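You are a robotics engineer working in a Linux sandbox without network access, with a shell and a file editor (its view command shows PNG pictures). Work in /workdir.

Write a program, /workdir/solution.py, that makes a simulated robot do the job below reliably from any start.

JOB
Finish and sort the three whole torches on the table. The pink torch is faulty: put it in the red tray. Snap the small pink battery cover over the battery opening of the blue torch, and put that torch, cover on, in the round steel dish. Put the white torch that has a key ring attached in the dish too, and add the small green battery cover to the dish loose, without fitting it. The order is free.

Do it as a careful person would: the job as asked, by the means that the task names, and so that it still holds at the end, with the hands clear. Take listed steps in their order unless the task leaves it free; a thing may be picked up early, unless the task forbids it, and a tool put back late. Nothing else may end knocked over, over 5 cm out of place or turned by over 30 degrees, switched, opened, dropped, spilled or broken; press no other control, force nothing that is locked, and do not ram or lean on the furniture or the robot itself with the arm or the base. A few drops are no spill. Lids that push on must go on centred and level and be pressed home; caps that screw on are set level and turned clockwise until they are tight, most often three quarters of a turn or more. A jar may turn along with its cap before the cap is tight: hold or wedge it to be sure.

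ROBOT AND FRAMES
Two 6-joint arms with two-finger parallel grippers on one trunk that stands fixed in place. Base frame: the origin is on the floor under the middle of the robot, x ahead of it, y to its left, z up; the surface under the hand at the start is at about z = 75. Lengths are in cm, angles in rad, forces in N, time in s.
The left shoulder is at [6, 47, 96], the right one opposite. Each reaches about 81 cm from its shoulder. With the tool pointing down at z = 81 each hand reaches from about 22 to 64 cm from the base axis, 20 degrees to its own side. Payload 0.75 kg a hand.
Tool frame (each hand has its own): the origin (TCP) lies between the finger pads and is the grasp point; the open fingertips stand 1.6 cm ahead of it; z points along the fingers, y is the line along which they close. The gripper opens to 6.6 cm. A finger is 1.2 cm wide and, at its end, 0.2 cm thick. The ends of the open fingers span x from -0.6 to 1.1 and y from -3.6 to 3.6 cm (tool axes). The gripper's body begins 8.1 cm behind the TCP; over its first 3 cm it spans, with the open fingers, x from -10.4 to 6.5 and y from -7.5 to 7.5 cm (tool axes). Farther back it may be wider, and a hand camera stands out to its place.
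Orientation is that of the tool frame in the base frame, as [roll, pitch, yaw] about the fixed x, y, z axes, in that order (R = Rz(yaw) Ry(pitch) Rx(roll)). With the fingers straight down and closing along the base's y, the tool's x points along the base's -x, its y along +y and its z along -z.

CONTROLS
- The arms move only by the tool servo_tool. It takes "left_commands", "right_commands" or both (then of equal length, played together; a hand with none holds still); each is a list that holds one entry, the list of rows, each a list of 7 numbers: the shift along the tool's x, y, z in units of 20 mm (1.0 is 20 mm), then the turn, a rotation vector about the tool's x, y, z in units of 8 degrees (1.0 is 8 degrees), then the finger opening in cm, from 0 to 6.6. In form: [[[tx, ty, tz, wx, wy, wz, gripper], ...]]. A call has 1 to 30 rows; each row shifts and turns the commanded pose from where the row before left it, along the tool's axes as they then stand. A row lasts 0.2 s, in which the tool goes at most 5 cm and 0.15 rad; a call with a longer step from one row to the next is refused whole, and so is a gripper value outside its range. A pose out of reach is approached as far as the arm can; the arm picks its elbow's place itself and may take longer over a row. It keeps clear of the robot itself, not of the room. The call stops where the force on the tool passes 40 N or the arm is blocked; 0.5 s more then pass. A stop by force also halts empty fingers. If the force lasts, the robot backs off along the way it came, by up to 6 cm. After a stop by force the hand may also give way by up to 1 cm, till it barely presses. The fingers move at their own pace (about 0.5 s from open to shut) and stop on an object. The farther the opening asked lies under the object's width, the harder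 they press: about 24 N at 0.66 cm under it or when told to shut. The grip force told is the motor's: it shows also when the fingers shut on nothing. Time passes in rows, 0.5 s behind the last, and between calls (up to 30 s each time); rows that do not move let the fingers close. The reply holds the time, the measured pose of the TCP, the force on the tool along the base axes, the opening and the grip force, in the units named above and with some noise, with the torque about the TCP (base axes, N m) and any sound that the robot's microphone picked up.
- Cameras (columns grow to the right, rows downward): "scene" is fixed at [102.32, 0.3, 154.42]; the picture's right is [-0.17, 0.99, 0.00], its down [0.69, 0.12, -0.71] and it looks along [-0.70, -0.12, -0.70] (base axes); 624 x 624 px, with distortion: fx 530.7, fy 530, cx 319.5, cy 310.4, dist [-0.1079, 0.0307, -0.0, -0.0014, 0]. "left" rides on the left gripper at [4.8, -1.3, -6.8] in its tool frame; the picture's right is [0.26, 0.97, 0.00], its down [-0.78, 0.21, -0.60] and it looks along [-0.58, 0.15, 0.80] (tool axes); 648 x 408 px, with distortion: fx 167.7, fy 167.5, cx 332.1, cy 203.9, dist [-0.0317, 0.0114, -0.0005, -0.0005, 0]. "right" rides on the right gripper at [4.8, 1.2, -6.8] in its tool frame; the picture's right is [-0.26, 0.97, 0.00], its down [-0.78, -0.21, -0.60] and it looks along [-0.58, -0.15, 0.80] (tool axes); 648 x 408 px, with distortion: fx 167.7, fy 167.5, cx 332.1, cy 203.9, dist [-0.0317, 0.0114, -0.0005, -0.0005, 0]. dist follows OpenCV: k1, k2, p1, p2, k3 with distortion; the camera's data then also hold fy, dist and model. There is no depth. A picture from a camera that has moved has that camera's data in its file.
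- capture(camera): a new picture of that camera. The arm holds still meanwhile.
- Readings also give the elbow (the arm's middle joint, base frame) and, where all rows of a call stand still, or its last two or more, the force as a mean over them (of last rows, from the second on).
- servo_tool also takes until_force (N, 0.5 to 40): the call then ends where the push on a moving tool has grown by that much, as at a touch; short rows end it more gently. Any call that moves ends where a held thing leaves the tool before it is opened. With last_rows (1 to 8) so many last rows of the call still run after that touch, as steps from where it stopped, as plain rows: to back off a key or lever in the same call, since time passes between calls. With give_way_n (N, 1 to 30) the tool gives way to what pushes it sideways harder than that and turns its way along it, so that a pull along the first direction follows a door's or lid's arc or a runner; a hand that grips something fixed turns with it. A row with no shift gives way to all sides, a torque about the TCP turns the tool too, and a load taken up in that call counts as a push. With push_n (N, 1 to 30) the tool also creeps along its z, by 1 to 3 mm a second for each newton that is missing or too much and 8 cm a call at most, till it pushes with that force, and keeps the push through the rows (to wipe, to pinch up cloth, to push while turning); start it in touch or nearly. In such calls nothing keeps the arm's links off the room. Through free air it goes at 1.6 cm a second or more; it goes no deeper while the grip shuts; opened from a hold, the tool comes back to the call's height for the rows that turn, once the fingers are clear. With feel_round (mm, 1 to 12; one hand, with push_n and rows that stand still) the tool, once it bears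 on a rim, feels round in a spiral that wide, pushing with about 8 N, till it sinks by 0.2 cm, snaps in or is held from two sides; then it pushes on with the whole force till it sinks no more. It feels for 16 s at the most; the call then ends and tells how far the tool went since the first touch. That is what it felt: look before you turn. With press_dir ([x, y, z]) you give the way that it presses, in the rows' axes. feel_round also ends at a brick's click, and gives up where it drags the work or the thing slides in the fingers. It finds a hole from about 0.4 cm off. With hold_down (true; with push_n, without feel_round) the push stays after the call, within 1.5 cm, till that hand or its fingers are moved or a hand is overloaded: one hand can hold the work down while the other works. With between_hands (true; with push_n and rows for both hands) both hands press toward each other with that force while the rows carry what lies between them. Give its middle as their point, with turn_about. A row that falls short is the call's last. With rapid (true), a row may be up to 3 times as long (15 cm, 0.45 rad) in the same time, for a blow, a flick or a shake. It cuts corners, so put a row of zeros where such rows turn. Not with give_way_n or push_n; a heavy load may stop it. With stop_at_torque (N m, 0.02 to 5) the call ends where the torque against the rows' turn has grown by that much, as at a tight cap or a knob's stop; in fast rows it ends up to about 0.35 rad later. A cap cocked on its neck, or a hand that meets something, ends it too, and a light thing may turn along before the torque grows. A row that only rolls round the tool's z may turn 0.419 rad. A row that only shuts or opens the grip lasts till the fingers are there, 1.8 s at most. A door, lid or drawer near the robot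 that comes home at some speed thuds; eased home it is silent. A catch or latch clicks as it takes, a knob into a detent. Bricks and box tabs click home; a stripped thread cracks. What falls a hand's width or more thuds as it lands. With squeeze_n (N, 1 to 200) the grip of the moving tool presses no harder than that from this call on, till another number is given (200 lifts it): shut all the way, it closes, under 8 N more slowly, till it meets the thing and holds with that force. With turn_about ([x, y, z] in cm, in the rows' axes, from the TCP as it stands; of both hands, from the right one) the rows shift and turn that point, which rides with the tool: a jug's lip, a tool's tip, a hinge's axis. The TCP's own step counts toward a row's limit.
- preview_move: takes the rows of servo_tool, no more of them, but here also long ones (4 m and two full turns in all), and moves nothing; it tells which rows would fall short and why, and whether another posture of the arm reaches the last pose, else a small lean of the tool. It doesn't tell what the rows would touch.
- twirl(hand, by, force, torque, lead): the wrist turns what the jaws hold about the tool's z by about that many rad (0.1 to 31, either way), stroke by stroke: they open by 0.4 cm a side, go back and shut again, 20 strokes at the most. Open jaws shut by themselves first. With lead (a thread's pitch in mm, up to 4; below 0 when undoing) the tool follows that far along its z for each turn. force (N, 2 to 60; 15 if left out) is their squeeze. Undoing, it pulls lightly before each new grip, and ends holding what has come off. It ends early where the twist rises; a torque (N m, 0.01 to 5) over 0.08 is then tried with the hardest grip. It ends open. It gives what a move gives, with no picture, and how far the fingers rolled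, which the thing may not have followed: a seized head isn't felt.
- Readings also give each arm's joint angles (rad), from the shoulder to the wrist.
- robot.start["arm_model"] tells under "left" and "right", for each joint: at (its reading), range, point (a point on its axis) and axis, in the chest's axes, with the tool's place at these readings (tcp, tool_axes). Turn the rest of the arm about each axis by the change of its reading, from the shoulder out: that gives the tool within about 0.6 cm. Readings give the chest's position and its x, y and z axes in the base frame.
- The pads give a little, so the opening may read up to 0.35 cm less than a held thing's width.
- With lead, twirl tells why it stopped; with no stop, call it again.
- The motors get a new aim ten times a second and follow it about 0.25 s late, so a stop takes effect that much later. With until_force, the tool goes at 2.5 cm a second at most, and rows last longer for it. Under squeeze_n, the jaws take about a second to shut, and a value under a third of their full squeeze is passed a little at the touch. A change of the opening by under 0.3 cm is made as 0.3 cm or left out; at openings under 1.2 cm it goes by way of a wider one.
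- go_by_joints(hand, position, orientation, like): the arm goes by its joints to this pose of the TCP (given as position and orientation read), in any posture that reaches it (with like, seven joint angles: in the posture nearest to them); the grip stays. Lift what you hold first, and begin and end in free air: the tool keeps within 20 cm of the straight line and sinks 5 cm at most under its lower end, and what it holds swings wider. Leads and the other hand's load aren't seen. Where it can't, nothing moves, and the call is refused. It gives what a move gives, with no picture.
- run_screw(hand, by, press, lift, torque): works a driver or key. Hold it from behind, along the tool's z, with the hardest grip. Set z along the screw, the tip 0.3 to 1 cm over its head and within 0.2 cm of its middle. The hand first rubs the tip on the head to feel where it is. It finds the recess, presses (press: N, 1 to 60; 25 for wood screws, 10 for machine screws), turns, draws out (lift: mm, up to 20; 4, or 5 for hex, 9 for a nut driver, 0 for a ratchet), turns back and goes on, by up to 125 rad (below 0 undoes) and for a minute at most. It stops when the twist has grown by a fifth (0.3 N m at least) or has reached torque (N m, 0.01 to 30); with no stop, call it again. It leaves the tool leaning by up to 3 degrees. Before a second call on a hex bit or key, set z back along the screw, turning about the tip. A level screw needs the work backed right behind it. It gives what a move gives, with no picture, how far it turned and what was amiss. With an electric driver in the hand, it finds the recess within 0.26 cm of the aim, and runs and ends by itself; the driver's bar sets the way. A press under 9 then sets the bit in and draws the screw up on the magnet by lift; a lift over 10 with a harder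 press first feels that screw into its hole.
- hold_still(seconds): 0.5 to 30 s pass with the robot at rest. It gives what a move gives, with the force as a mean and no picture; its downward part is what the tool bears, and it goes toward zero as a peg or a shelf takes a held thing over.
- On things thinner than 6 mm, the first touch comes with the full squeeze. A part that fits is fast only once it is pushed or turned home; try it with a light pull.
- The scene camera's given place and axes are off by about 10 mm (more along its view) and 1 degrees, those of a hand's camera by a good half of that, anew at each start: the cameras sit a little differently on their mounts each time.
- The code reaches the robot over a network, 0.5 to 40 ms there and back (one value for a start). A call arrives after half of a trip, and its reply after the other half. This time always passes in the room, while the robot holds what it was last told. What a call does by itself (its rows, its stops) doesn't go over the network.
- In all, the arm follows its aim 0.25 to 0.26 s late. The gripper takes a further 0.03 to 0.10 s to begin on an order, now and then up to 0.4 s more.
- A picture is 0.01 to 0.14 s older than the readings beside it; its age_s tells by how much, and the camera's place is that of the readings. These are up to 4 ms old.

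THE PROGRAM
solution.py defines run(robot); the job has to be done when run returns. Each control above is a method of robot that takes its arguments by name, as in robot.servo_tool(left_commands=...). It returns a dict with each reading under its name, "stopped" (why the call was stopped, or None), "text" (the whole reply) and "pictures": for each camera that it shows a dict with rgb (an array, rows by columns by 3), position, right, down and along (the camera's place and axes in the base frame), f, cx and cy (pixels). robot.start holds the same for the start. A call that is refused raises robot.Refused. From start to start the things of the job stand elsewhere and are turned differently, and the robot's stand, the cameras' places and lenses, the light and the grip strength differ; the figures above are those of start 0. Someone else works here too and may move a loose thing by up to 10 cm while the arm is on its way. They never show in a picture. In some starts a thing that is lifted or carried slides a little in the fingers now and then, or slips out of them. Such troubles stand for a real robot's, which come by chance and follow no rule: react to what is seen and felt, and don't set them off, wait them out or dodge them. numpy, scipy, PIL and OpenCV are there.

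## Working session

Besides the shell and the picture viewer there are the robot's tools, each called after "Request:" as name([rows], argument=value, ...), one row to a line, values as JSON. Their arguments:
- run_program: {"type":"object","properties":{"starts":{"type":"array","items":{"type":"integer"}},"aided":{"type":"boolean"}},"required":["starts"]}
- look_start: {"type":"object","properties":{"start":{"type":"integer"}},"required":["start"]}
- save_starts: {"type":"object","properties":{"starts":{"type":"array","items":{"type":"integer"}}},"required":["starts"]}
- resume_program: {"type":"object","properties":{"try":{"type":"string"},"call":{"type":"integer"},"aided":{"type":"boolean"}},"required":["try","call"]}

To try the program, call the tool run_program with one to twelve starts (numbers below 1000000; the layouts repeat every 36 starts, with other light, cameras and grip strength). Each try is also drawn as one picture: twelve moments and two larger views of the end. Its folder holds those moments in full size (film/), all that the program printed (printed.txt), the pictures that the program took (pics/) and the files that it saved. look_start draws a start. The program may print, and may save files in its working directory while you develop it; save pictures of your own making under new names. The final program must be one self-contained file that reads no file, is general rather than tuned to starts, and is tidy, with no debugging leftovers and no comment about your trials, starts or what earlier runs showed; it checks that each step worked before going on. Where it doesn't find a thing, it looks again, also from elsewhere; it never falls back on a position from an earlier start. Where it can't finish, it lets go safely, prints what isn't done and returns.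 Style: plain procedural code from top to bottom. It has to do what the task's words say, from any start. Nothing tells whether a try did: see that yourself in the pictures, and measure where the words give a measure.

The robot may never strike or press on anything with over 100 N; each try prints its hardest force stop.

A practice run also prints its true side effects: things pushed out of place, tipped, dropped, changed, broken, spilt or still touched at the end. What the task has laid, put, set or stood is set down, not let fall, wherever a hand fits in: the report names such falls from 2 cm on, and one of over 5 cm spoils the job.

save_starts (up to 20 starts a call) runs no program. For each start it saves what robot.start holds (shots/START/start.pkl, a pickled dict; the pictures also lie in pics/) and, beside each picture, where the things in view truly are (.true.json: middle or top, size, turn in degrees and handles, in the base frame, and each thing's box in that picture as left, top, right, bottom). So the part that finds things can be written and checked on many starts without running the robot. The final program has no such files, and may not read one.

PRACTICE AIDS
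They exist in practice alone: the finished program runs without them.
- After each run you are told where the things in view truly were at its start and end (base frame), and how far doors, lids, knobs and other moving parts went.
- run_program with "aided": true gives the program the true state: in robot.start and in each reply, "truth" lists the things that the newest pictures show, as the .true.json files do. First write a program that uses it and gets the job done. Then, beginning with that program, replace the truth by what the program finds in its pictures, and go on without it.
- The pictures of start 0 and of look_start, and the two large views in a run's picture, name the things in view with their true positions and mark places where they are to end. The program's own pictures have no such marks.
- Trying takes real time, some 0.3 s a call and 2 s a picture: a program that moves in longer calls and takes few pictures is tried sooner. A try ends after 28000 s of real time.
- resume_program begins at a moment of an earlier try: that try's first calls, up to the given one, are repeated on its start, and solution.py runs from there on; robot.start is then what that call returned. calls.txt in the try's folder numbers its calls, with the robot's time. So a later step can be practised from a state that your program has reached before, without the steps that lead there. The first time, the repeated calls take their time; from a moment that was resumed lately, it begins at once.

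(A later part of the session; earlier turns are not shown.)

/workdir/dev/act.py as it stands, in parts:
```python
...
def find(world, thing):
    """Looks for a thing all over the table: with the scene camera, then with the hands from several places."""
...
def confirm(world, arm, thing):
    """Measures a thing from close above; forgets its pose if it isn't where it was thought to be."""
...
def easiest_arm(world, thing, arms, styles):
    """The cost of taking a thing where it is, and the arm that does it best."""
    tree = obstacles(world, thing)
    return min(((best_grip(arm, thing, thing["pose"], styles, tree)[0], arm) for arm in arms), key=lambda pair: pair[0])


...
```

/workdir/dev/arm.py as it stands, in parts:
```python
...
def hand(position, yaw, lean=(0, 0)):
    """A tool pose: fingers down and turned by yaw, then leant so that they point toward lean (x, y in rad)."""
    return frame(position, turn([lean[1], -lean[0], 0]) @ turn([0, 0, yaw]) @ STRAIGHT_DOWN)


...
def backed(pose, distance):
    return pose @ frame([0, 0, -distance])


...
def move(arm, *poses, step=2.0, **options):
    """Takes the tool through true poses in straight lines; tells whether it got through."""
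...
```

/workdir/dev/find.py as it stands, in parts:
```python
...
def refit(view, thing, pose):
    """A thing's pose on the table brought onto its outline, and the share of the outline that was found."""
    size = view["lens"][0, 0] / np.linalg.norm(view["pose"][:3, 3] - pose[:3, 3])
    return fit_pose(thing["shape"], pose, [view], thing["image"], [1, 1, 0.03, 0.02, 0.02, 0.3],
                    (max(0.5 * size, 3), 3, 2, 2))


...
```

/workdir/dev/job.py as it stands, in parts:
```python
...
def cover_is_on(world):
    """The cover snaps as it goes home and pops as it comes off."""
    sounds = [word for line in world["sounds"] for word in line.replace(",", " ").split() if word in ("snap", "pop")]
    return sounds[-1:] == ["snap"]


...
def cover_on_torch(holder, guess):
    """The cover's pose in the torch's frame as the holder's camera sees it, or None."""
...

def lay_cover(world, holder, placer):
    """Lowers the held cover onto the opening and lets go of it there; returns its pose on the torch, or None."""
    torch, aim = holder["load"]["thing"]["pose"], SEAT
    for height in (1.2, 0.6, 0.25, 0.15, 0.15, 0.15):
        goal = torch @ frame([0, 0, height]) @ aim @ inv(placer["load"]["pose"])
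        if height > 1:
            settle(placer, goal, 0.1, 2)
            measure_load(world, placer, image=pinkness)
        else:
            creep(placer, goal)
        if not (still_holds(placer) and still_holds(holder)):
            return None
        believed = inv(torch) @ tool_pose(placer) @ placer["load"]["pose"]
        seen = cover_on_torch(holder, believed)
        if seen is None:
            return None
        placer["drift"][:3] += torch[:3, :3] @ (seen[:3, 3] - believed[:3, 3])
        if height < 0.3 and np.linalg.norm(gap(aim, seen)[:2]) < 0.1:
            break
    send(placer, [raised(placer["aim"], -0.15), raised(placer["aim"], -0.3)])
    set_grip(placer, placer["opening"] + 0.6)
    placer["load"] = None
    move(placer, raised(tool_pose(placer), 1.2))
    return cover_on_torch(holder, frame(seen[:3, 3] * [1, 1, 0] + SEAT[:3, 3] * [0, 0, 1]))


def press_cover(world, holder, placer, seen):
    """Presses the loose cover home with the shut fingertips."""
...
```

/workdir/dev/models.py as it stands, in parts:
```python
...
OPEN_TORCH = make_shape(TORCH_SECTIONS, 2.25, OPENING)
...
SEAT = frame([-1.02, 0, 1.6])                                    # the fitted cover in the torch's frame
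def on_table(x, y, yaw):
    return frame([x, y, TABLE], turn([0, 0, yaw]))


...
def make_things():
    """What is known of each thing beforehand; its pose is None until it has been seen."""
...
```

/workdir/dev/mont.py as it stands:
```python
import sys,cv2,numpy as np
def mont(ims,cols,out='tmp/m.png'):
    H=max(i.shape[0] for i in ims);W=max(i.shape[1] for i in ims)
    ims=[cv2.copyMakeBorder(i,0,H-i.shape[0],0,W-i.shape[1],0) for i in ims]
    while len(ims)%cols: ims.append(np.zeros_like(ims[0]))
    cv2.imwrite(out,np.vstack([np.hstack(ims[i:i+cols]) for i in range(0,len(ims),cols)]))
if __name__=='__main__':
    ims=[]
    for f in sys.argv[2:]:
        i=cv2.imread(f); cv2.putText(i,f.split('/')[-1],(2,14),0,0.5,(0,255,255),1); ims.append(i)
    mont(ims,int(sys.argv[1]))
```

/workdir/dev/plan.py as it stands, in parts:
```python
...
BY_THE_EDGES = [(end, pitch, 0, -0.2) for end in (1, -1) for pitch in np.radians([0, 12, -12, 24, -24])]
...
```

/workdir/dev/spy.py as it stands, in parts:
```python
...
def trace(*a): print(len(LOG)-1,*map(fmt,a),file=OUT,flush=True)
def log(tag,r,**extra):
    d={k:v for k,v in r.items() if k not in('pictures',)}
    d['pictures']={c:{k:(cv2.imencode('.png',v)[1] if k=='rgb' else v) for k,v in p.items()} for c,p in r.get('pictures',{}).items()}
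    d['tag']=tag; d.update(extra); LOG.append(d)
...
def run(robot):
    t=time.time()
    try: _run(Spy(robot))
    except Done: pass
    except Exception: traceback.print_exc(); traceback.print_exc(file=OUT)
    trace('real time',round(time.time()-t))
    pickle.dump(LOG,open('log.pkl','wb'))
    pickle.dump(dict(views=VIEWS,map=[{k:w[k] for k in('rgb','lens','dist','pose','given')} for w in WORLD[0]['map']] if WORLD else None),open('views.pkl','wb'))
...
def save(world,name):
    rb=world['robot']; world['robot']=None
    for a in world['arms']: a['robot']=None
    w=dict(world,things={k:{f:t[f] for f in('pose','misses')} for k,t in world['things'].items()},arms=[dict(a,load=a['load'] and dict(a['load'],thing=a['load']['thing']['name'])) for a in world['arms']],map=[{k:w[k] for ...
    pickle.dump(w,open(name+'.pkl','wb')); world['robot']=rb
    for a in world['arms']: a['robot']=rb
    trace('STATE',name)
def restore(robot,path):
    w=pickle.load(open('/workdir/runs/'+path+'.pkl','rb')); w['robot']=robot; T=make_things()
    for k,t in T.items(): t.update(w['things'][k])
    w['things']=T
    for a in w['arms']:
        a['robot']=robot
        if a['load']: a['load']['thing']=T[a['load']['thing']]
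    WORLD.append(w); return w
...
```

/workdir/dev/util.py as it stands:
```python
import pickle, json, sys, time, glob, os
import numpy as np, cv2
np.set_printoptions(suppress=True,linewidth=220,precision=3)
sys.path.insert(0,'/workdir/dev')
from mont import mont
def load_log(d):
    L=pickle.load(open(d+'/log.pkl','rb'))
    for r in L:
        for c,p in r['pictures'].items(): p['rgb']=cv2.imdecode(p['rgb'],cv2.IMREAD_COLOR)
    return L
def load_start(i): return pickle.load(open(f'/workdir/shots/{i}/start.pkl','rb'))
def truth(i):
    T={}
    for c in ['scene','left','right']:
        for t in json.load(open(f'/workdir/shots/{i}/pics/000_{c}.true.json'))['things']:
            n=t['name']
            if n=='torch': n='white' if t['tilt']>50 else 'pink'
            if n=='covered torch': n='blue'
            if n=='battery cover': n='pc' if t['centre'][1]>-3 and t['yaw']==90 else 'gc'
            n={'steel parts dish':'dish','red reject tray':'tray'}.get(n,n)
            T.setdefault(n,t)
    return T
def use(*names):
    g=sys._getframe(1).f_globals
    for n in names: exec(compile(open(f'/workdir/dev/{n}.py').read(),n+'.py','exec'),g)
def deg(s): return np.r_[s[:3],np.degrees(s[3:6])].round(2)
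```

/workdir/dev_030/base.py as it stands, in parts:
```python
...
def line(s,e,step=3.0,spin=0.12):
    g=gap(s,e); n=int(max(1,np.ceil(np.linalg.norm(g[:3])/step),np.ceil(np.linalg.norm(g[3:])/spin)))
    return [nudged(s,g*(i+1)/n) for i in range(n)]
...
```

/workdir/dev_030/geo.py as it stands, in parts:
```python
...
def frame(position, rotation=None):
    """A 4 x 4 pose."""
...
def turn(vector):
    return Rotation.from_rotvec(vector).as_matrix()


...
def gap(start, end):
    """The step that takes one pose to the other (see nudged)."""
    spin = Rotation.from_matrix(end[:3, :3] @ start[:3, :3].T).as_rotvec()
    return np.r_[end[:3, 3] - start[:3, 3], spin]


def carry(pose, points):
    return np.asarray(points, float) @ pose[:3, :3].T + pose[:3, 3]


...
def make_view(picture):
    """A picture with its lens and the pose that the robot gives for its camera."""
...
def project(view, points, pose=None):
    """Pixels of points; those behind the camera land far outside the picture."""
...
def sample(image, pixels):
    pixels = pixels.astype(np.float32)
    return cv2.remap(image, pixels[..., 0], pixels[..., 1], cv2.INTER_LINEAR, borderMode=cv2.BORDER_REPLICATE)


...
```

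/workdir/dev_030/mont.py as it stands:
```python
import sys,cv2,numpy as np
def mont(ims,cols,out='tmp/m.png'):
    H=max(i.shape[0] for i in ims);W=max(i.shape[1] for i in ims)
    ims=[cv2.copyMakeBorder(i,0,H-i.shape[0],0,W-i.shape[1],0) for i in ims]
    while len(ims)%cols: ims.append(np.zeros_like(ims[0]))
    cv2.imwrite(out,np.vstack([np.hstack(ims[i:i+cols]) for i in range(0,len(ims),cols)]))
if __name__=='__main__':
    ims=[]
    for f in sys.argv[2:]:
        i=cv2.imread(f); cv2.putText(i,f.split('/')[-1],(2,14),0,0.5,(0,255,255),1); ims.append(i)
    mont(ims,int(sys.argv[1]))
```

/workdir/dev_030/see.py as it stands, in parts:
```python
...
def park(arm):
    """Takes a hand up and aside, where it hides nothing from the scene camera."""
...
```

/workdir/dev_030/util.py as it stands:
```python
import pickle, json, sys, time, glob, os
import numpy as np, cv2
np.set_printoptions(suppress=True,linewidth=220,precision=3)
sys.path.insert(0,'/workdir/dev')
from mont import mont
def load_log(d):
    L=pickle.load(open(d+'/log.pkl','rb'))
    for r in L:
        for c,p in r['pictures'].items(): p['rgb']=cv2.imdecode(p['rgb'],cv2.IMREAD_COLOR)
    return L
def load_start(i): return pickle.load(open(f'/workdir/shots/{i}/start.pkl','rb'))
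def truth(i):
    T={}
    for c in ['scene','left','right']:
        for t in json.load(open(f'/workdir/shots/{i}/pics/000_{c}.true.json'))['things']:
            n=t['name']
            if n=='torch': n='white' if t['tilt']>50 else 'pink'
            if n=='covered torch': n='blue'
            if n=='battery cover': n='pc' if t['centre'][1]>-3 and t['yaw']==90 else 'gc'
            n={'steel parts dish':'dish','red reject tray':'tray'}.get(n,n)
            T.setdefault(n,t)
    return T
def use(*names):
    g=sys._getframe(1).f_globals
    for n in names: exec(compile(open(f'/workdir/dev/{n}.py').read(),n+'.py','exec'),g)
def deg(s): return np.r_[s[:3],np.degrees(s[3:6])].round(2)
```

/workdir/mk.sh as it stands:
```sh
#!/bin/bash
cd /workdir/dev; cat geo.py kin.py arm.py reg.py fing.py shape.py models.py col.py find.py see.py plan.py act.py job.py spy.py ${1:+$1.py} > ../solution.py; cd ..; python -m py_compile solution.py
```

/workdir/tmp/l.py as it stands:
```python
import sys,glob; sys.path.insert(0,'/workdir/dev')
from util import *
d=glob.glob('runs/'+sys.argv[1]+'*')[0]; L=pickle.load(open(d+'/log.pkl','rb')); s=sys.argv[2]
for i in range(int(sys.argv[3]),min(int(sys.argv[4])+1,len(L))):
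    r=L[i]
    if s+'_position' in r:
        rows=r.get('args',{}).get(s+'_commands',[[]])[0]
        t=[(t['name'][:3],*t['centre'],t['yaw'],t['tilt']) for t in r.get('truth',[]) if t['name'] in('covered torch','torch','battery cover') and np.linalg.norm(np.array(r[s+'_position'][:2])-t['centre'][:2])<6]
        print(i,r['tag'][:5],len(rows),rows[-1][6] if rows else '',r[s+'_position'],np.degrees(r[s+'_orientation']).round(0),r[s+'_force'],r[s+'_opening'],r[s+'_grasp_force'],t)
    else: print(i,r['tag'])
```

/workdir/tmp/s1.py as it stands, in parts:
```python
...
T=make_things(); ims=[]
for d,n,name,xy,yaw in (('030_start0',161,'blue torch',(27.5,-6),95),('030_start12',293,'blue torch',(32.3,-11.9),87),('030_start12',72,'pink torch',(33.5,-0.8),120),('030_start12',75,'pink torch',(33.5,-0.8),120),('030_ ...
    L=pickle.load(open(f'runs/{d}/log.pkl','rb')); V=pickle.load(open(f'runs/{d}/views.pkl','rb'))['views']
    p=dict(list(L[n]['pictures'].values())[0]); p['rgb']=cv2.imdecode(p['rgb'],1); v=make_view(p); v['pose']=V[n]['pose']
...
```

```bash
cd /workdir; cat runs/034_start12/trace.txt | tail -n +9 | cut -c1-200; echo; cat runs/034_start0/trace.txt | tail -n +11 | cut -c1-200
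```

```text
28 green cover <[ 26.83 -19.34  75.  ] [  -0.    1. -172.]>
28 reach pink cover 0.8 0.3
28 reach blue torch 0.8 0.5
31       T [('cov', 41.9, -3.9, 76.5, 96.0, 7)]
31 confirm blue torch 0.85 True <[41.98 -4.16 76.5 ] [ 1.  7. 97.]>
31 pick right blue torch [ 24.     0.   -63.03] 1 2.36
34       T [('cov', 41.9, -3.9, 76.5, 96.0, 7), ('bat', 40.0, 5.0, 75.2, 90.0, 0)]
34  near True True 0.99 <[41.97 -4.17 76.51] [ 1.  7. 97.]>
37       T [('cov', 41.9, -3.9, 76.5, 96.0, 7), ('bat', 40.0, 5.0, 75.2, 90.0, 0)]
37  near True True 0.93 <[41.97 -4.16 76.5 ] [ 1.  7. 97.]>
40  at [ 0.19  0.19  0.33  0.2  -0.4   0.2 ]
41  shut 2.19 2.36 [ 0.29  0.   -0.25 -0.    0.2  -0.  ]
41 set down blue torch <[32.   -2.   78.15] [45. 90.  0.]>
44       T [('cov', 31.9, -2.4, 82.5, -98.0, 86)]
44  load True 0.53 [ 0.2  -0.03  0.52  4.9  -2.1  -0.4 ]
48       T [('cov', 31.8, -1.6, 79.1, -111.0, 89)]
48  load False 0.57 [ 0.25 -0.08  0.56  4.5   3.1  -0.8 ]
55 confirm blue torch 1.0 True <[32.3  -2.32 78.2 ] [-176.   89.  137.]>
55 pick right blue torch [ 40.     0.   -63.03] 1 2.36
58  near True True 0.96 <[32.3  -2.34 78.17] [-178.   90.  135.]>
60       T [('cov', 32.1, -2.0, 78.2, -53.0, 90)]
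60  near True True 0.79 <[32.27 -2.28 78.15] [  7.  89. -40.]>
63  at [-0.06  0.01  0.03  0.1   0.2  -0.2 ]
64  shut 2.16 2.36 [-0.06  0.    0.02  0.   -0.2   0.  ]
65       T [('cov', 32.2, -1.9, 78.2, 93.0, 90)]
65  load True 0.82 [ 0.03 -0.01  0.01  0.4   0.4   0.1 ]
65  window 0.5501833
68       T [('cov', 31.7, -1.0, 81.7, 90.0, 6)]
68  load True 0.82 [ 0.07 -0.02 -0.01  0.8   0.1   0.  ]
72       T [('cov', 31.9, -1.7, 77.6, 90.0, 8)]
72  load True 0.82 [ 0.07 -0.02 -0.02  0.9   0.1  -0.1 ]
76       T [('cov', 31.9, -1.6, 76.5, 90.0, 7)]
76  load True 0.85 [ 0.07 -0.02 -0.01  1.   -0.2  -0.1 ]
79       T [('bat', 40.0, 5.0, 75.2, 90.0, 0)]
79 confirm pink cover 0.92 True <[40.05  4.7  74.98] [-0. -1. 90.]>
79 pick left pink cover [-24.     0.   -11.46] -1 1.27
82       T [('bat', 40.0, 5.0, 75.2, 90.0, 0)]
82  near True True 1.0 <[40.05  4.71 74.95] [-0. -1. 90.]>
85       T [('bat', 40.0, 5.0, 75.2, 90.0, 0)]
85  near True True 1.0 <[40.04  4.72 74.9 ] [-1. -1. 90.]>
89  at [-0.03  0.05  0.02  0.3   0.1  -0.1 ]
90  shut 1.09 1.27 [-0.05  0.   -0.04 -0.   -0.3   0.  ]
92       T [('cov', 32.0, -1.5, 76.5, 90.0, 7), ('bat', 31.8, 2.0, 80.3, 90.0, 8)]
92  load True 0.7 [ 0.07 -0.    0.02 -0.   -0.3   0.  ]
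92 STATE ahead
95       T [('cov', 32.0, -1.5, 76.5, 90.0, 7), ('bat', 32.2, -2.2, 79.7, 90.0, 8)]
95  load True 0.77 [ 0.09 -0.   -0.03 -0.   -0.3   0.1 ]
96       T [('cov', 32.0, -1.5, 76.5, 90.0, 7), ('bat', 32.2, -2.2, 79.8, 90.0, 8)]
96  cover 0.51 [ 0.05 -0.18  1.18 -0.2   0.1   0.  ] [ 0.03 -0.13  1.18 -0.2   0.1   0.5 ]
105       T [('cov', 32.0, -1.5, 76.5, 90.0, 7), ('bat', 32.0, -2.3, 79.2, 90.0, 8)]
105  cover 0.66 [-0.02  0.02  0.68 -0.5   0.4   0.2 ] [-0.02  0.06  0.68 -0.5   0.4   0.4 ]
115       T [('cov', 32.0, -1.5, 76.5, 90.0, 7), ('bat', 32.0, -2.3, 78.8, 90.0, 7)]
115  cover 0.67 [-0.01  0.    0.28 -0.   -0.3  -0.2 ] [-0.02 -0.02  0.28 -0.   -0.3   0.3 ]
119       T [('cov', 32.0, -1.5, 76.5, 90.0, 7), ('bat', 32.0, -2.2, 78.5, 90.0, 7)]
119  cover 0.98 [-0.02 -0.02  0.    0.    0.    0.  ] [ 0.1   0.03  0.    0.   -0.    0.3 ]
135       T [('cov', 32.0, -1.5, 76.5, 90.0, 7), ('bat', 32.0, -2.2, 78.5, 90.0, 7)]
135  cover 0.59 [ 0.1   0.03  0.    0.   -0.    0.3 ] [ 0.12  0.01  0.    0.   -0.   -0.2 ]
135  press [ 1.  -1.2 10.4] [32.59 -1.34 80.62] [32.26 -3.51 77.22]
137       T [('cov', 32.0, -1.5, 76.5, 90.0, 7), ('bat', 32.0, -2.2, 78.5, 90.0, 7)]
137  cover 0.6 [ 0.12  0.01  0.    0.   -0.   -0.2 ] [ 0.12  0.01  0.    0.   -0.    0.1 ]
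137  press [-0.9  0.9 10.9] [32.58 -1.35 80.58] [32.26 -3.52 77.22]
139       T [('cov', 32.0, -1.6, 76.5, 90.0, 7), ('bat', 32.0, -2.2, 78.5, 90.0, 7)]
139  cover 0.6 [ 0.12  0.01  0.    0.   -0.    0.1 ] [ 0.13  0.01  0.    0.   -0.    0.  ]
139  press [ 3.2 -3.1 14.6] [32.58 -1.34 80.56] [32.26 -3.52 77.22]
141       T [('cov', 32.0, -1.6, 76.5, 90.0, 7), ('bat', 32.0, -2.2, 78.4, 90.0, 9)]
141  cover 0.6 [ 0.13  0.01  0.    0.   -0.    0.  ] [ 0.15  0.02  0.    0.   -0.    0.4 ]
141  press [ 1.2 -0.3 14. ] [32.57 -1.33 80.53] [32.25 -3.52 77.22]
143       T [('cov', 32.0, -1.5, 76.5, 90.0, 7), ('bat', 32.0, -2.2, 78.4, 91.0, 9)]
143  cover 0.6 [ 0.15  0.02  0.    0.   -0.    0.4 ] [ 0.15  0.02  0.    0.   -0.    0.3 ]
143  press [ 5.4 -6.1 18. ] [32.56 -1.34 80.52] [32.25 -3.51 77.22]
144 !! heard: snap
145       T [('cov', 32.0, -1.5, 76.5, 90.0, 7), ('bat', 32.0, -2.2, 78.4, 91.0, 11)]
145  cover 0.6 [ 0.15  0.02  0.    0.   -0.    0.3 ] [ 0.11  0.01  0.    0.   -0.    0.3 ]
145  press [-3.4  0.8 18.1] [32.53 -1.29 80.46] [32.24 -3.5  77.22]
148 put in blue torch <[ 47.72 -21.84  78.91] [176. -29.  46.]>
151       T [('cov', 48.8, -20.6, 81.7, 43.0, 18), ('bat', 48.6, -20.8, 83.7, 44.0, 18)]
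151  vessel 0.88 [ 0.  -0.   0.  -0.2  0.4 -0.7] 0.46 [-0.03 -0.07 -0.02 -0.4  -0.2  -1.3 ]
153       T [('cov', 48.6, -20.8, 80.7, 44.0, 18), ('bat', 48.4, -21.0, 82.7, 45.0, 18)]
154  down 2.7 [ 0.03  0.08  0.01 -0.1  -0.3   0.4 ] [ 0.  -0.2 -0.9] 2.18
155  down 2.1 [-0.06 -0.03  0.14 -0.1   0.1   0.3 ] [ 6.8  1.7 -3.3] 2.18
156  down 1.5 [ 0.11 -0.05  0.11 -0.1  -0.1  -0.2 ] [-4.2  0.6 -3.5] 2.18
157  down 1.0 [-0.03  0.04 -0.12  0.1  -0.1   0.6 ] [-0.2  0.6 -2.7] 2.18
158  down 0.5 [ 0.   -0.12 -0.11 -0.3   0.   -0.4 ] [ 3.9  3.4 -2.5] 2.18
159  down 0 [ 0.07 -0.01 -0.06 -0.1  -0.1   0.  ] [ 8.   5.3 -1.8] 2.18
162 real time 175

27 green cover <[ 21.86 -24.29  75.  ] [  0.  -0. -46.]>
27 reach pink cover 0.8 0.2
27 reach blue torch 100.0 0.3
30       T [('cov', 24.8, 6.5, 76.5, -31.0, 7)]
30 confirm blue torch 0.91 True <[24.98  6.46 76.51] [  0.   7. -31.]>
30 pick left blue torch [  0.     0.   114.59] -1 2.6
33       T [('cov', 24.8, 6.5, 76.5, -31.0, 7)]
33  near True True 0.98 <[24.97  6.47 76.54] [  1.   7. -31.]>
36       T [('cov', 24.8, 6.5, 76.5, -31.0, 7)]
36  near True True 0.92 <[24.96  6.46 76.55] [  0.   7. -31.]>
37  at [-0.01  0.02  0.07 -0.1  -0.2  -0.2 ]
38  shut 2.43 2.6 [ 0.02  0.   -0.06  0.   -0.2   0.  ]
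38 set down blue torch <[32.  -2.  76.5] [ 0.  7. 90.]>
40       T [('cov', 32.2, -2.4, 81.1, 89.0, 7)]
40  load True 0.82 [-0.03  0.02  0.12 -1.   -0.3  -0.2 ]
43       T [('cov', 31.9, -2.0, 77.4, 89.0, 8)]
43  load True 0.83 [-0.03  0.02  0.11 -1.1  -0.3  -0.3 ]
51 reach blue torch 0.8 0.4
54       T [('cov', 31.9, -2.0, 76.5, 90.0, 7)]
54 confirm blue torch 0.91 True <[32.11 -2.07 76.54] [ 0.  7. 90.]>
54 pick right blue torch [ 24.     0.   -63.03] 1 2.36
57       T [('cov', 31.9, -2.0, 76.5, 90.0, 7)]
57  near True True 1.0 <[32.12 -2.08 76.58] [ 1.  7. 90.]>
60       T [('cov', 31.9, -2.0, 76.5, 90.0, 7)]
60  near True True 0.95 <[32.12 -2.06 76.59] [ 1.  8. 90.]>
63  at [-0.07  0.02 -0.1  -0.    0.1  -0.1 ]
64  shut 2.16 2.36 [-0.02 -0.    0.1   0.   -0.    0.  ]
64 set down blue torch <[30.    0.   78.15] [45. 90.  0.]>
67       T [('cov', 29.4, -0.6, 81.9, -16.0, 88)]
67  load True 0.78 [ 0.08  0.01  0.01 -0.3  -2.    0.3 ]
71       T [('cov', 29.4, 0.2, 79.1, 105.0, 91)]
71  load False 0.76 [ 0.07  0.    0.   -0.4  -1.9   0.5 ]
76 confirm blue torch 0.98 True <[29.61  0.12 78.22] [  3.  89. -40.]>
76 pick right blue torch [ 40.     0.   -63.03] 1 2.36
79  near True True 0.91 <[29.66  0.06 78.25] [  0.  90. -44.]>
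82       T [('cov', 29.4, 0.2, 78.2, -50.0, 90)]
82  near True True 0.95 <[29.66  0.07 78.21] [119.  90.  74.]>
85  at [ 0.08  0.06  0.07 -0.1   0.1  -0.  ]
86  shut 2.16 2.36 [-0.04 -0.   -0.06 -0.    0.    0.  ]
87       T [('cov', 29.2, 0.0, 78.2, -110.0, 90)]
87  load True 0.91 [-0.   -0.02  0.09 -0.1   0.1  -0.2 ]
87  window 0.5493609
90       T [('cov', 29.3, -2.5, 82.6, 90.0, 5)]
90  load True 0.84 [ 0.02 -0.03  0.07  0.   -0.3  -0.3 ]
94       T [('cov', 29.6, -3.8, 77.5, 90.0, 7)]
94  load True 0.87 [ 0.02 -0.03  0.08 -0.1  -0.2  -0.4 ]
99       T [('cov', 29.8, -3.8, 76.5, 90.0, 7)]
99  load True 0.88 [ 0.01 -0.03  0.09 -0.   -0.1  -0.4 ]
102       T [('bat', 35.0, 10.0, 75.2, 90.0, 0)]
102 confirm pink cover 0.95 True <[35.19 10.01 74.99] [-0. -0. 90.]>
102 pick left pink cover [-24.     0.   -11.46] -1 1.27
105       T [('tor', 47.0, 13.6, 76.5, 27.0, 7), ('bat', 35.0, 10.0, 75.2, 90.0, 0)]
105  near True True 1.0 <[35.19 10.02 74.98] [-0. -1. 90.]>
108       T [('bat', 35.0, 10.0, 75.2, 90.0, 0)]
108  near True True 0.99 <[35.19 10.02 74.96] [-0. -0. 90.]>
111  at [ 0.05  0.15 -0.07  0.1  -0.1  -0.1 ]
112  shut 1.11 1.27 [-0.17 -0.    0.01  0.   -0.1   0.  ]
113 !! stopped in row 7 (left hand): the held thing left the tool; the commanded pose is now the measured one
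113 lost pink cover 0.0
116 real time 153
```

```bash
cd /workdir; python - <<'E'
import sys; sys.path.insert(0,'dev')
from util import *
for d in ('034_start0','022_start0','023_start0'):
    L=pickle.load(open(f'runs/{d}/log.pkl','rb')); last=None
    for i,r in enumerate(L):
        t=[(*t['centre'],t['yaw'],t['tilt']) for t in r.get('truth',[]) if t['name']=='battery cover' and t['centre'][2]<75.5 and t['centre'][1]>-12]
        if t and (t!=last or (r['pictures'] and t[0][4]>90)): print(d,i,list(r['pictures']),t); last=t
E
python tmp/l.py 034_start0 left 109 116
```

```text
034_start0 0 ['scene', 'right', 'left'] [(35.0, 10.0, 75.2, 90.0, 0)]
034_start0 112 [] [(35.0, 9.9, 75.3, 90.0, 2)]
034_start0 113 [] [(35.8, 1.9, 75.2, -13.0, 173)]
022_start0 0 ['scene', 'right', 'left'] [(35.0, 10.0, 75.2, 90.0, 0)]
022_start0 145 [] [(35.2, 10.0, 75.4, 91.0, 6)]
022_start0 284 [] [(34.9, -2.2, 75.2, 105.0, 0)]
022_start0 311 [] [(34.7, -2.2, 75.3, 105.0, 3)]
022_start0 371 [] [(32.4, 10.6, 75.4, 112.0, 19)]
022_start0 372 [] [(32.5, 10.7, 75.2, 113.0, 0)]
022_start0 377 [] [(32.6, 10.7, 75.2, 111.0, 0)]
022_start0 407 [] [(32.1, 10.7, 75.2, 110.0, 0)]
022_start0 408 [] [(32.1, 10.8, 75.2, 110.0, 0)]
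022_start0 413 [] [(31.8, 10.7, 75.3, 108.0, 1)]
022_start0 414 [] [(32.2, 11.1, 75.4, 110.0, 6)]
022_start0 415 [] [(32.9, 10.6, 75.4, 111.0, 7)]
022_start0 416 [] [(34.0, 11.0, 75.4, 112.0, 10)]
022_start0 417 [] [(34.1, 11.0, 75.2, 113.0, 0)]
022_start0 418 [] [(34.4, 11.4, 75.2, 109.0, 0)]
023_start0 0 ['scene', 'right', 'left'] [(35.0, 10.0, 75.2, 90.0, 0)]
023_start0 145 [] [(35.2, 10.0, 75.4, 91.0, 6)]
109 servo 5 2.6698423257140713 [34.94, 10.93, 76.95] [-179.  -24.  -90.] [-7.0, 5.5, -0.7] 2.64 0.1 [('bat', 35.0, 10.0, 75.2, 90.0, 0)]
110 servo 5 2.6698423257140713 [34.96, 10.79, 76.59] [-179.  -24.  -89.] [0.4, 0.5, 5.3] 2.7 2.5 [('bat', 35.0, 10.0, 75.2, 90.0, 0)]
111 servo 5 2.6698423257140713 [34.95, 10.78, 76.59] [-179.  -24.  -89.] [-5.0, 5.6, 0.7] 2.64 0.7 [('bat', 35.0, 10.0, 75.2, 90.0, 0)]
112 servo 3 0.0 [34.99, 10.69, 76.66] [-179.  -24.  -90.] [-1.9, 0.8, 2.4] 1.11 23.5 [('bat', 35.0, 9.9, 75.3, 90.0, 2)]
113 servo 13 0.0 [31.9, 4.43, 81.37] [180. -28. -89.] [0.0, 1.7, -0.7] 0.0 17.3 [('bat', 35.8, 1.9, 75.2, -13.0, 173)]
114 servo 3 2.7698423257140714 [31.91, 4.44, 81.37] [180. -28. -89.] [-2.4, 2.3, -0.2] 2.79 0.1 [('bat', 35.8, 1.9, 75.2, -13.0, 173)]
115 servo 11 2.7698423257140714 [31.94, 7.36, 89.68] [-179.  -28.  -90.] [-1.9, 3.3, -1.2] 2.79 0.1 []
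116 servo 26 2.7698423257140714 [27.84, 36.44, 100.16] [-179.    1. -180.] [-3.5, 2.9, -0.3] 2.79 0.0 []
```

```bash
cd /workdir; sed -i 's/^    except Done: pass/    except Done:\n        try: after(WORLD[0])\n        except Exception: traceback.print_exc(); traceback.print_exc(file=OUT)/' dev/spy.py; echo 'def after(world): pass
import warnings; warnings.filterwarnings("ignore",message="Gimbal")' >> dev/spy.py
cat > dev/x6.py <<'E'
SKIP=("pink torch","green cover","white torch")
def after(world):
    save(world,'dropped')
    placer,holder=world['arms']; cover=world['things']['pink cover']
    trace('find',find(world,cover),cover['pose'])
    trace(easiest_arm(world,cover,[placer],BY_THE_EDGES)[0])
    p=cover['pose'][:3,3]
    placer['grip']=2.7
    for z,yaw,lean in ((11,0,(0,-0.3)),(5.5,0,(0,-0.3)),(5.5,-1.57,(0,-0.3)),(3,-1.57,(0,-0.3))):
        move(placer,backed(hand(p,yaw,lean),z)); confirm(world,placer,cover)
    park(placer)
E
echo "034_start0 116" > dev/replay.txt; ./mk.sh x6
```

```text
(no output)
```

Request:
resume_program(try="034_start0", call=116, aided=true)

```text
start 0: the program ran to its end; ended at 314 s after 12 calls; force stops 0; side effects: blue torch is still touched; picture: runs/035_start0/film.png
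truly, at the start (base frame, cm): torch middle [47.0, 13.6, 76.5], turned 27.0 degrees; red reject tray middle [25.6, 23.2, 76.7], turned 152.0 degrees; covered torch middle [24.8, 6.5, 76.5], turned -31.0 degrees; steel parts dish middle [41.7, -13.1, 76.7], turned -73.0 degrees; battery cover middle [21.7, -24.2, 75.2], turned 134.0 degrees; torch middle [64.9, -22.9, 76.2], turned -69.0 degrees; battery cover middle [35.0, 10.0, 75.2], turned 90.0 degrees; index card middle [51.0, -57.0, 75.1], turned 90.0 degrees; microfibre cloth middle [29.8, -66.3, 75.3], its own corners [[40.6, -76.5, 75.3], [40.1, -56.1, 75.3], [19.5, -56.5, 75.3], [20.0, -76.9, 75.4]], 100% lying open; hair tie middle [66.7, -36.2, 81.1], turned 90.0 degrees; mating upper half middle [57.0, 13.8, 75.7], turned 41.0 degrees; tuck box lid middle [67.0, -37.0, 80.4], turned to -0.0 degrees (shut 0.0, open 150.0); sponge middle [64.5, -56.0, 76.6]; lower shell middle [58.5, 9.9, 75.7], turned 71.0 degrees; light module middle [58.4, 3.9, 75.7], turned -131.0 degrees; tuck box middle [66.7, -37.0, 77.7], turned 90.0 degrees
truly, at the end (base frame, cm): torch middle [47.0, 13.6, 76.5], turned 27.0 degrees; red reject tray middle [25.6, 23.2, 76.7], turned 152.0 degrees; covered torch middle [29.9, -3.6, 76.5], turned 90.0 degrees; steel parts dish middle [41.7, -13.1, 76.7], turned -73.0 degrees; battery cover middle [21.7, -24.2, 75.2], turned 134.0 degrees; torch middle [64.9, -22.9, 76.2], turned -69.0 degrees; battery cover middle [35.8, 1.9, 75.2], turned -13.0 degrees; light module middle [58.1, -2.0, 75.5], turned -96.0 degrees; light module middle [58.4, 3.9, 75.7], turned -131.0 degrees; light module middle [62.0, -5.9, 75.5], turned -80.0 degrees; lower shell middle [58.5, 9.9, 75.7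], turned 71.0 degrees; light module middle [62.3, -0.5, 75.7], turned 59.0 degrees; light module middle [61.6, 2.3, 75.7], turned -106.0 degrees; mating upper half middle [57.0, 13.8, 75.7], turned 41.0 degrees; mating upper half middle [64.1, 6.3, 75.9], turned 112.0 degrees; mating upper half middle [63.0, 9.3, 75.7], turned -166.0 degrees
truly, parts that move: tuck box lid turns from 0 (shut) to 150 (open) degrees: -0 at the start, -0 to -0 on the way, -0 at the end; press ram slides from 0 (shut) to 52 (open) mm: -0 at the start, -0 to -0 on the way, -0 at the end; screwdriver direction slider slides from 0 (shut) to 7 (open) mm: 0 at the start, 0 to 0 on the way, 0 at the end
```

```bash
cd /workdir; grep -c MISM runs/035_start0/trace.txt; tail -18 runs/035_start0/trace.txt | cut -c1-200; python - <<'E'
import sys; sys.path.insert(0,'dev')
from util import *
L=pickle.load(open('runs/035_start0/log.pkl','rb')); print([(i,list(r['pictures'])[0][0]) for i,r in enumerate(L) if r['pictures']][-8:])
E
```

```text
0
108       T [('bat', 35.0, 10.0, 75.2, 90.0, 0)]
108  near True True 0.99 <[35.19 10.02 74.96] [-0. -0. 90.]>
111  at [ 0.05  0.15 -0.07  0.1  -0.1  -0.1 ]
112  shut 1.11 1.27 [-0.17 -0.    0.01  0.   -0.1   0.  ]
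113 !! stopped in row 7 (left hand): the held thing left the tool; the commanded pose is now the measured one
113 lost pink cover 0.0
116 STATE dropped
117 find True <[35.7   1.93 75.  ] [ -0.   2. -13.]>
117 0.3924530316725232
120       T [('cov', 29.9, -3.6, 76.5, 90.0, 6), ('bat', 35.8, 1.9, 75.2, -13.0, 173)]
120 confirm pink cover 0.95 True <[36.15  1.84 75.01] [ -0.  -1. -12.]>
122       T [('cov', 29.9, -3.6, 76.5, 90.0, 7), ('bat', 35.8, 1.9, 75.2, -13.0, 173)]
122 confirm pink cover 0.95 True <[36.18  1.85 75.01] [ -0.  -0. -13.]>
124       T [('bat', 35.8, 1.9, 75.2, -13.0, 173)]
124 confirm pink cover 0.91 True <[36.03  1.67 75.03] [-2. -1. -8.]>
126       T [('bat', 35.8, 1.9, 75.2, -13.0, 173)]
126 confirm pink cover 0.75 True <[36.07  1.63 75.03] [-2. -0. -7.]>
128 real time 69
[(102, 'l'), (105, 'l'), (108, 'l'), (117, 's'), (120, 'l'), (122, 'l'), (124, 'l'), (126, 'l')]
```

```bash
cd /workdir; cat > tmp/s2.py <<'E'
import sys; sys.path.insert(0,'dev')
from util import *
use('geo','kin','arm','reg','fing','shape','models','col','find','see','plan')
T=make_things(); ims=[]
for d,ns,name,xy,yaw in (('035_start0',(120,122,124,126),'pink cover',(36.1,1.8),-12),('035_start0',(102,105,108),'pink cover',(35.19,10),90),('034_start12',(79,82,85),'pink cover',(40.05,4.7),90),('030_start12',(198,201),'green cover',(26.87,-19.36),7)):
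  L=pickle.load(open(f'runs/{d}/log.pkl','rb')); V=pickle.load(open(f'runs/{d}/views.pkl','rb'))['views']
  for n in ns:
    p=dict(list(L[n]['pictures'].values())[0]); p['rgb']=cv2.imdecode(p['rgb'],1); v=make_view(p); v['pose']=V[n]['pose']
    pose=refit(v,T[name],on_table(*xy,np.radians(yaw)))[0]; y,x=np.meshgrid(np.linspace(1.25,-1.25,200),np.linspace(-2.5,2.5,400),indexing='ij')
    pts=np.stack([x,y,0*x+0.3],-1); im=sample(v['rgb'],project(v,carry(pose,pts)))[...,::-1].copy()
    for k in range(-2,3): cv2.line(im,(200+80*k,0),(200+80*k,10),(0,255,255)); 
    cv2.putText(im,f'{d} {n}',(2,195),0,0.5,(0,255,255),1)
    ims.append(im)
mont(ims,3)
E
python tmp/s2.py
```

```text
(no output)
```

View /workdir/tmp/m.png

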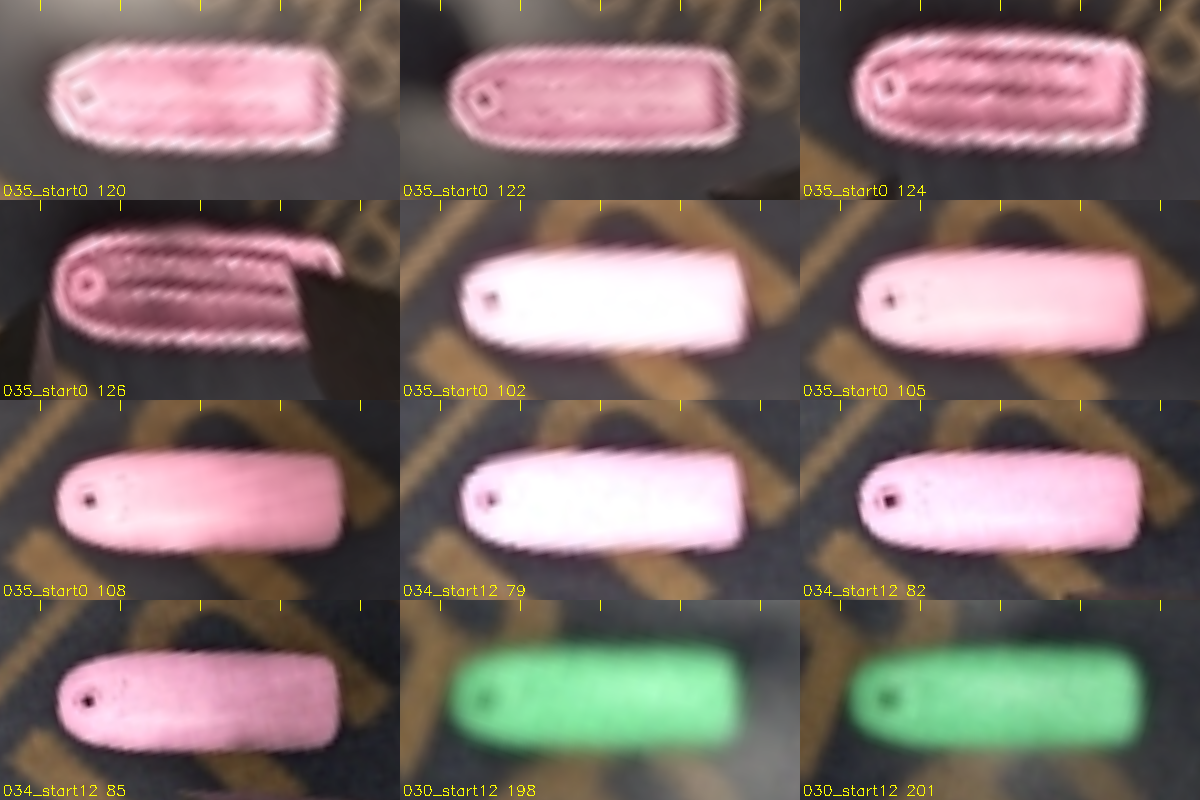

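```bash
cd /workdir; sed -i 's/^def lay_cover(world, holder, placer):/def lay_cover(world, holder, placer, aim=SEAT):/; s/    torch, aim = holder\["load"\]\["thing"\]\["pose"\], SEAT/    torch = holder["load"]["thing"]["pose"]/' dev/job.py
cat > dev/x7.py <<'E'
FRESH=1
def _run(robot):
    world=restore(robot,'034_start12/ahead'); placer,holder=world['arms']; world['things']['blue torch']['shape']=OPEN_TORCH
    Q=open('/workdir/dev/queue.txt').read().strip().split('\n'); open('/workdir/dev/queue.txt','w').write('\n'.join(Q[1:]))
    dx,dy,dyaw=map(float,Q[0].split()); trace('CASE',dx,dy,dyaw)
    seen=lay_cover(world,holder,placer,frame([dx,dy,0])@SEAT@frame([0,0,0],turn([0,0,np.radians(dyaw)])))
    trace('LAID',gap(SEAT,seen))
    press_cover(world,holder,placer,seen); trace('RESULT',cover_is_on(world)); cover_on_torch(holder,seen)
E
printf '0.25 0 0\n-0.25 0 0\n0 0.17 0\n0 0 6\n' > dev/queue.txt; ./mk.sh x7
```

```text
(no output)
```

Request:
resume_program(try="034_start12", call=92)

```text
start 12: the program ran to its end; ended at 245 s after 64 calls; force stops 0; side effects: blue torch is still touched; picture: runs/036_start12/film.png
truly, at the start (base frame, cm): torch middle [53.6, 12.0, 76.5], turned 139.0 degrees; red reject tray middle [29.0, 20.5, 76.7], turned 102.0 degrees; covered torch middle [41.9, -3.9, 76.5], turned 96.0 degrees; steel parts dish middle [47.5, -19.2, 76.7], turned -158.0 degrees; battery cover middle [26.5, -19.2, 75.2], turned 7.0 degrees; torch middle [69.9, -27.9, 76.2], turned -69.0 degrees; pliers middle [34.9, 78.8, 75.8], turned 180.0 degrees; screw jar middle [51.0, 61.0, 78.0], turned 90.0 degrees; press lever middle [58.9, 46.2, 100.2], turned to -0.0 degrees (shut 0.0, open 100.0); kitchen scale middle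 [61.0, 74.0, 75.9], turned 90.0 degrees; battery cover middle [40.0, 5.0, 75.2], turned 90.0 degrees; light module middle [63.1, -7.0, 75.5], turned -96.0 degrees; press ram middle [64.0, 42.0, 91.0], slid to -0.0 (shut 0.0, open 5.2); light module middle [67.0, -10.9, 75.5], turned -80.0 degrees; light module middle [63.4, -1.1, 75.7], turned -131.0 degrees; kitchen scale tare button middle [69.6, 79.5, 76.9], slid to -0.0 (shut 0.0, open 0.2)
truly, at the end (base frame, cm): torch middle [53.6, 12.0, 76.5], turned 139.0 degrees; red reject tray middle [37.3, 18.8, 76.7], turned 102.0 degrees; covered torch middle [32.0, -1.5, 76.5], turned 90.0 degrees; steel parts dish middle [47.5, -19.2, 76.7], turned -158.0 degrees; torch middle [69.9, -27.9, 76.2], turned -69.0 degrees; battery cover middle [32.0, -2.2, 78.4], turned 90.0 degrees; light module middle [63.1, -7.0, 75.5], turned -96.0 degrees; light module middle [63.4, -1.1, 75.7], turned -131.0 degrees; mating upper half middle [62.0, 8.8, 75.7], turned 41.0 degrees; lower shell middle [63.5, 4.9, 75.7], turned 71.0 degrees; light module middle [66.6, -2.7, 75.7], turned -106.0 degrees; light module middle [67.3, -5.5, 75.7], turned 59.0 degrees; light module middle [67.0, -10.9, 75.5], turned -80.0 degrees; mating upper half middle [68.0, 4.3, 75.7], turned -166.0 degrees; mating upper half middle [69.1, 1.3, 75.9], turned 112.0 degrees; light module middle [71.3, -3.7, 75.7], turned -144.0 degrees
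truly, parts that move: press lever turns from 0 (shut) to 100 (open) degrees: -0 at the start, -0 to -0 on the way, -0 at the end; press ram slides from 0 (shut) to 52 (open) mm: -0 at the start, -0 to -0 on the way, -0 at the end; kitchen scale tare button slides from 0 (shut) to 2 (open) mm: -0 at the start, -0 to -0 on the way, -0 at the end; tuck box lid turns from 0 (shut) to 150 (open) degrees: -0 at the start, -0 to -0 on the way, -0 at the end
```

Request:
resume_program(try="034_start12", call=92)

```text
start 12: the program ran to its end; ended at 244 s after 63 calls; force stops 0; side effects: blue torch is still touched; picture: runs/037_start12/film.png
truly, at the start (base frame, cm): torch middle [53.6, 12.0, 76.5], turned 139.0 degrees; red reject tray middle [29.0, 20.5, 76.7], turned 102.0 degrees; covered torch middle [41.9, -3.9, 76.5], turned 96.0 degrees; steel parts dish middle [47.5, -19.2, 76.7], turned -158.0 degrees; battery cover middle [26.5, -19.2, 75.2], turned 7.0 degrees; torch middle [69.9, -27.9, 76.2], turned -69.0 degrees; pliers middle [34.9, 78.8, 75.8], turned 180.0 degrees; screw jar middle [51.0, 61.0, 78.0], turned 90.0 degrees; press lever middle [58.9, 46.2, 100.2], turned to -0.0 degrees (shut 0.0, open 100.0); kitchen scale middle [61.0, 74.0, 75.9], turned 90.0 degrees; battery cover middle [40.0, 5.0, 75.2], turned 90.0 degrees; light module middle [63.1, -7.0, 75.5], turned -96.0 degrees; press ram middle [64.0, 42.0, 91.0], slid to -0.0 (shut 0.0, open 5.2); light module middle [67.0, -10.9, 75.5], turned -80.0 degrees; light module middle [63.4, -1.1, 75.7], turned -131.0 degrees; kitchen scale tare button middle [69.6, 79.5, 76.9], slid to -0.0 (shut 0.0, open 0.2)
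truly, at the end (base frame, cm): torch middle [53.6, 12.0, 76.5], turned 139.0 degrees; red reject tray middle [37.3, 18.8, 76.7], turned 102.0 degrees; covered torch middle [32.0, -1.5, 76.5], turned 90.0 degrees; steel parts dish middle [47.5, -19.2, 76.7], turned -158.0 degrees; torch middle [69.9, -27.9, 76.2], turned -69.0 degrees; battery cover middle [31.7, -2.3, 78.4], turned 89.0 degrees; light module middle [63.1, -7.0, 75.5], turned -96.0 degrees; light module middle [63.4, -1.1, 75.7], turned -131.0 degrees; mating upper half middle [62.0, 8.8, 75.7], turned 41.0 degrees; lower shell middle [63.5, 4.9, 75.7], turned 71.0 degrees; light module middle [66.6, -2.7, 75.7], turned -106.0 degrees; light module middle [67.3, -5.5, 75.7], turned 59.0 degrees; light module middle [67.0, -10.9, 75.5], turned -80.0 degrees; mating upper half middle [68.0, 4.3, 75.7], turned -166.0 degrees; mating upper half middle [69.1, 1.3, 75.9], turned 112.0 degrees; light module middle [71.3, -3.7, 75.7], turned -144.0 degrees
truly, parts that move: press lever turns from 0 (shut) to 100 (open) degrees: -0 at the start, -0 to -0 on the way, -0 at the end; press ram slides from 0 (shut) to 52 (open) mm: -0 at the start, -0 to -0 on the way, -0 at the end; kitchen scale tare button slides from 0 (shut) to 2 (open) mm: -0 at the start, -0 to -0 on the way, -0 at the end
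```

Request:
resume_program(try="034_start12", call=92)

```text
start 12: the program ran to its end; ended at 245 s after 64 calls; force stops 0; side effects: blue torch is still touched; picture: runs/038_start12/film.png
truly, at the start (base frame, cm): torch middle [53.6, 12.0, 76.5], turned 139.0 degrees; red reject tray middle [29.0, 20.5, 76.7], turned 102.0 degrees; covered torch middle [41.9, -3.9, 76.5], turned 96.0 degrees; steel parts dish middle [47.5, -19.2, 76.7], turned -158.0 degrees; battery cover middle [26.5, -19.2, 75.2], turned 7.0 degrees; torch middle [69.9, -27.9, 76.2], turned -69.0 degrees; pliers middle [34.9, 78.8, 75.8], turned 180.0 degrees; screw jar middle [51.0, 61.0, 78.0], turned 90.0 degrees; press lever middle [58.9, 46.2, 100.2], turned to -0.0 degrees (shut 0.0, open 100.0); kitchen scale middle [61.0, 74.0, 75.9], turned 90.0 degrees; battery cover middle [40.0, 5.0, 75.2], turned 90.0 degrees; light module middle [63.1, -7.0, 75.5], turned -96.0 degrees; press ram middle [64.0, 42.0, 91.0], slid to -0.0 (shut 0.0, open 5.2); light module middle [67.0, -10.9, 75.5], turned -80.0 degrees; light module middle [63.4, -1.1, 75.7], turned -131.0 degrees; kitchen scale tare button middle [69.6, 79.5, 76.9], slid to -0.0 (shut 0.0, open 0.2)
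truly, at the end (base frame, cm): torch middle [53.6, 12.0, 76.5], turned 139.0 degrees; red reject tray middle [37.3, 18.8, 76.7], turned 102.0 degrees; covered torch middle [31.9, -1.5, 76.5], turned 90.0 degrees; steel parts dish middle [47.5, -19.2, 76.7], turned -158.0 degrees; battery cover middle [26.5, -19.2, 75.2], turned 7.0 degrees; torch middle [69.9, -27.9, 76.2], turned -69.0 degrees; battery cover middle [31.5, -2.1, 78.3], turned 91.0 degrees; torch button middle [53.2, 12.4, 75.3], slid to -0.0 (shut 0.0, open 0.1); light module middle [63.1, -7.0, 75.5], turned -96.0 degrees; light module middle [63.4, -1.1, 75.7], turned -131.0 degrees; mating upper half middle [62.0, 8.8, 75.7], turned 41.0 degrees; lower shell middle [63.5, 4.9, 75.7], turned 71.0 degrees; light module middle [66.6, -2.7, 75.7], turned -106.0 degrees; light module middle [67.3, -5.5, 75.7], turned 59.0 degrees; light module middle [67.0, -10.9, 75.5], turned -80.0 degrees; mating upper half middle [68.0, 4.3, 75.7], turned -166.0 degrees
truly, parts that move: press lever turns from 0 (shut) to 100 (open) degrees: -0 at the start, -0 to -0 on the way, -0 at the end; press ram slides from 0 (shut) to 52 (open) mm: -0 at the start, -0 to -0 on the way, -0 at the end; kitchen scale tare button slides from 0 (shut) to 2 (open) mm: -0 at the start, -0 to -0 on the way, -0 at the end; torch button slides from 0 (shut) to 1 (open) mm: -0 at the start, -0 to -0 on the way, -0 at the end
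```

Request:
resume_program(try="034_start12", call=92)

```text
start 12: the program ran to its end; ended at 243 s after 61 calls; force stops 0; side effects: blue torch is still touched; picture: runs/039_start12/film.png
truly, at the start (base frame, cm): torch middle [53.6, 12.0, 76.5], turned 139.0 degrees; red reject tray middle [29.0, 20.5, 76.7], turned 102.0 degrees; covered torch middle [41.9, -3.9, 76.5], turned 96.0 degrees; steel parts dish middle [47.5, -19.2, 76.7], turned -158.0 degrees; battery cover middle [26.5, -19.2, 75.2], turned 7.0 degrees; torch middle [69.9, -27.9, 76.2], turned -69.0 degrees; pliers middle [34.9, 78.8, 75.8], turned 180.0 degrees; screw jar middle [51.0, 61.0, 78.0], turned 90.0 degrees; press lever middle [58.9, 46.2, 100.2], turned to -0.0 degrees (shut 0.0, open 100.0); kitchen scale middle [61.0, 74.0, 75.9], turned 90.0 degrees; battery cover middle [40.0, 5.0, 75.2], turned 90.0 degrees; light module middle [63.1, -7.0, 75.5], turned -96.0 degrees; press ram middle [64.0, 42.0, 91.0], slid to -0.0 (shut 0.0, open 5.2); light module middle [67.0, -10.9, 75.5], turned -80.0 degrees; light module middle [63.4, -1.1, 75.7], turned -131.0 degrees; kitchen scale tare button middle [69.6, 79.5, 76.9], slid to -0.0 (shut 0.0, open 0.2)
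truly, at the end (base frame, cm): torch middle [53.6, 12.0, 76.5], turned 139.0 degrees; red reject tray middle [37.3, 18.8, 76.7], turned 102.0 degrees; covered torch middle [32.0, -1.5, 76.5], turned 90.0 degrees; steel parts dish middle [47.5, -19.2, 76.7], turned -158.0 degrees; torch middle [69.9, -27.9, 76.2], turned -69.0 degrees; battery cover middle [32.0, -2.2, 78.4], turned 98.0 degrees; light module middle [63.1, -7.0, 75.5], turned -96.0 degrees; light module middle [63.4, -1.1, 75.7], turned -131.0 degrees; mating upper half middle [62.0, 8.8, 75.7], turned 41.0 degrees; lower shell middle [63.5, 4.9, 75.7], turned 71.0 degrees; light module middle [66.6, -2.7, 75.7], turned -106.0 degrees; light module middle [67.3, -5.5, 75.7], turned 59.0 degrees; light module middle [67.0, -10.9, 75.5], turned -80.0 degrees; mating upper half middle [68.0, 4.3, 75.7], turned -166.0 degrees; mating upper half middle [69.1, 1.3, 75.9], turned 112.0 degrees; light module middle [71.3, -3.7, 75.7], turned -144.0 degrees
truly, parts that move: press lever turns from 0 (shut) to 100 (open) degrees: -0 at the start, -0 to -0 on the way, -0 at the end; press ram slides from 0 (shut) to 52 (open) mm: -0 at the start, -0 to -0 on the way, -0 at the end; kitchen scale tare button slides from 0 (shut) to 2 (open) mm: -0 at the start, -0 to -0 on the way, -0 at the end
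```

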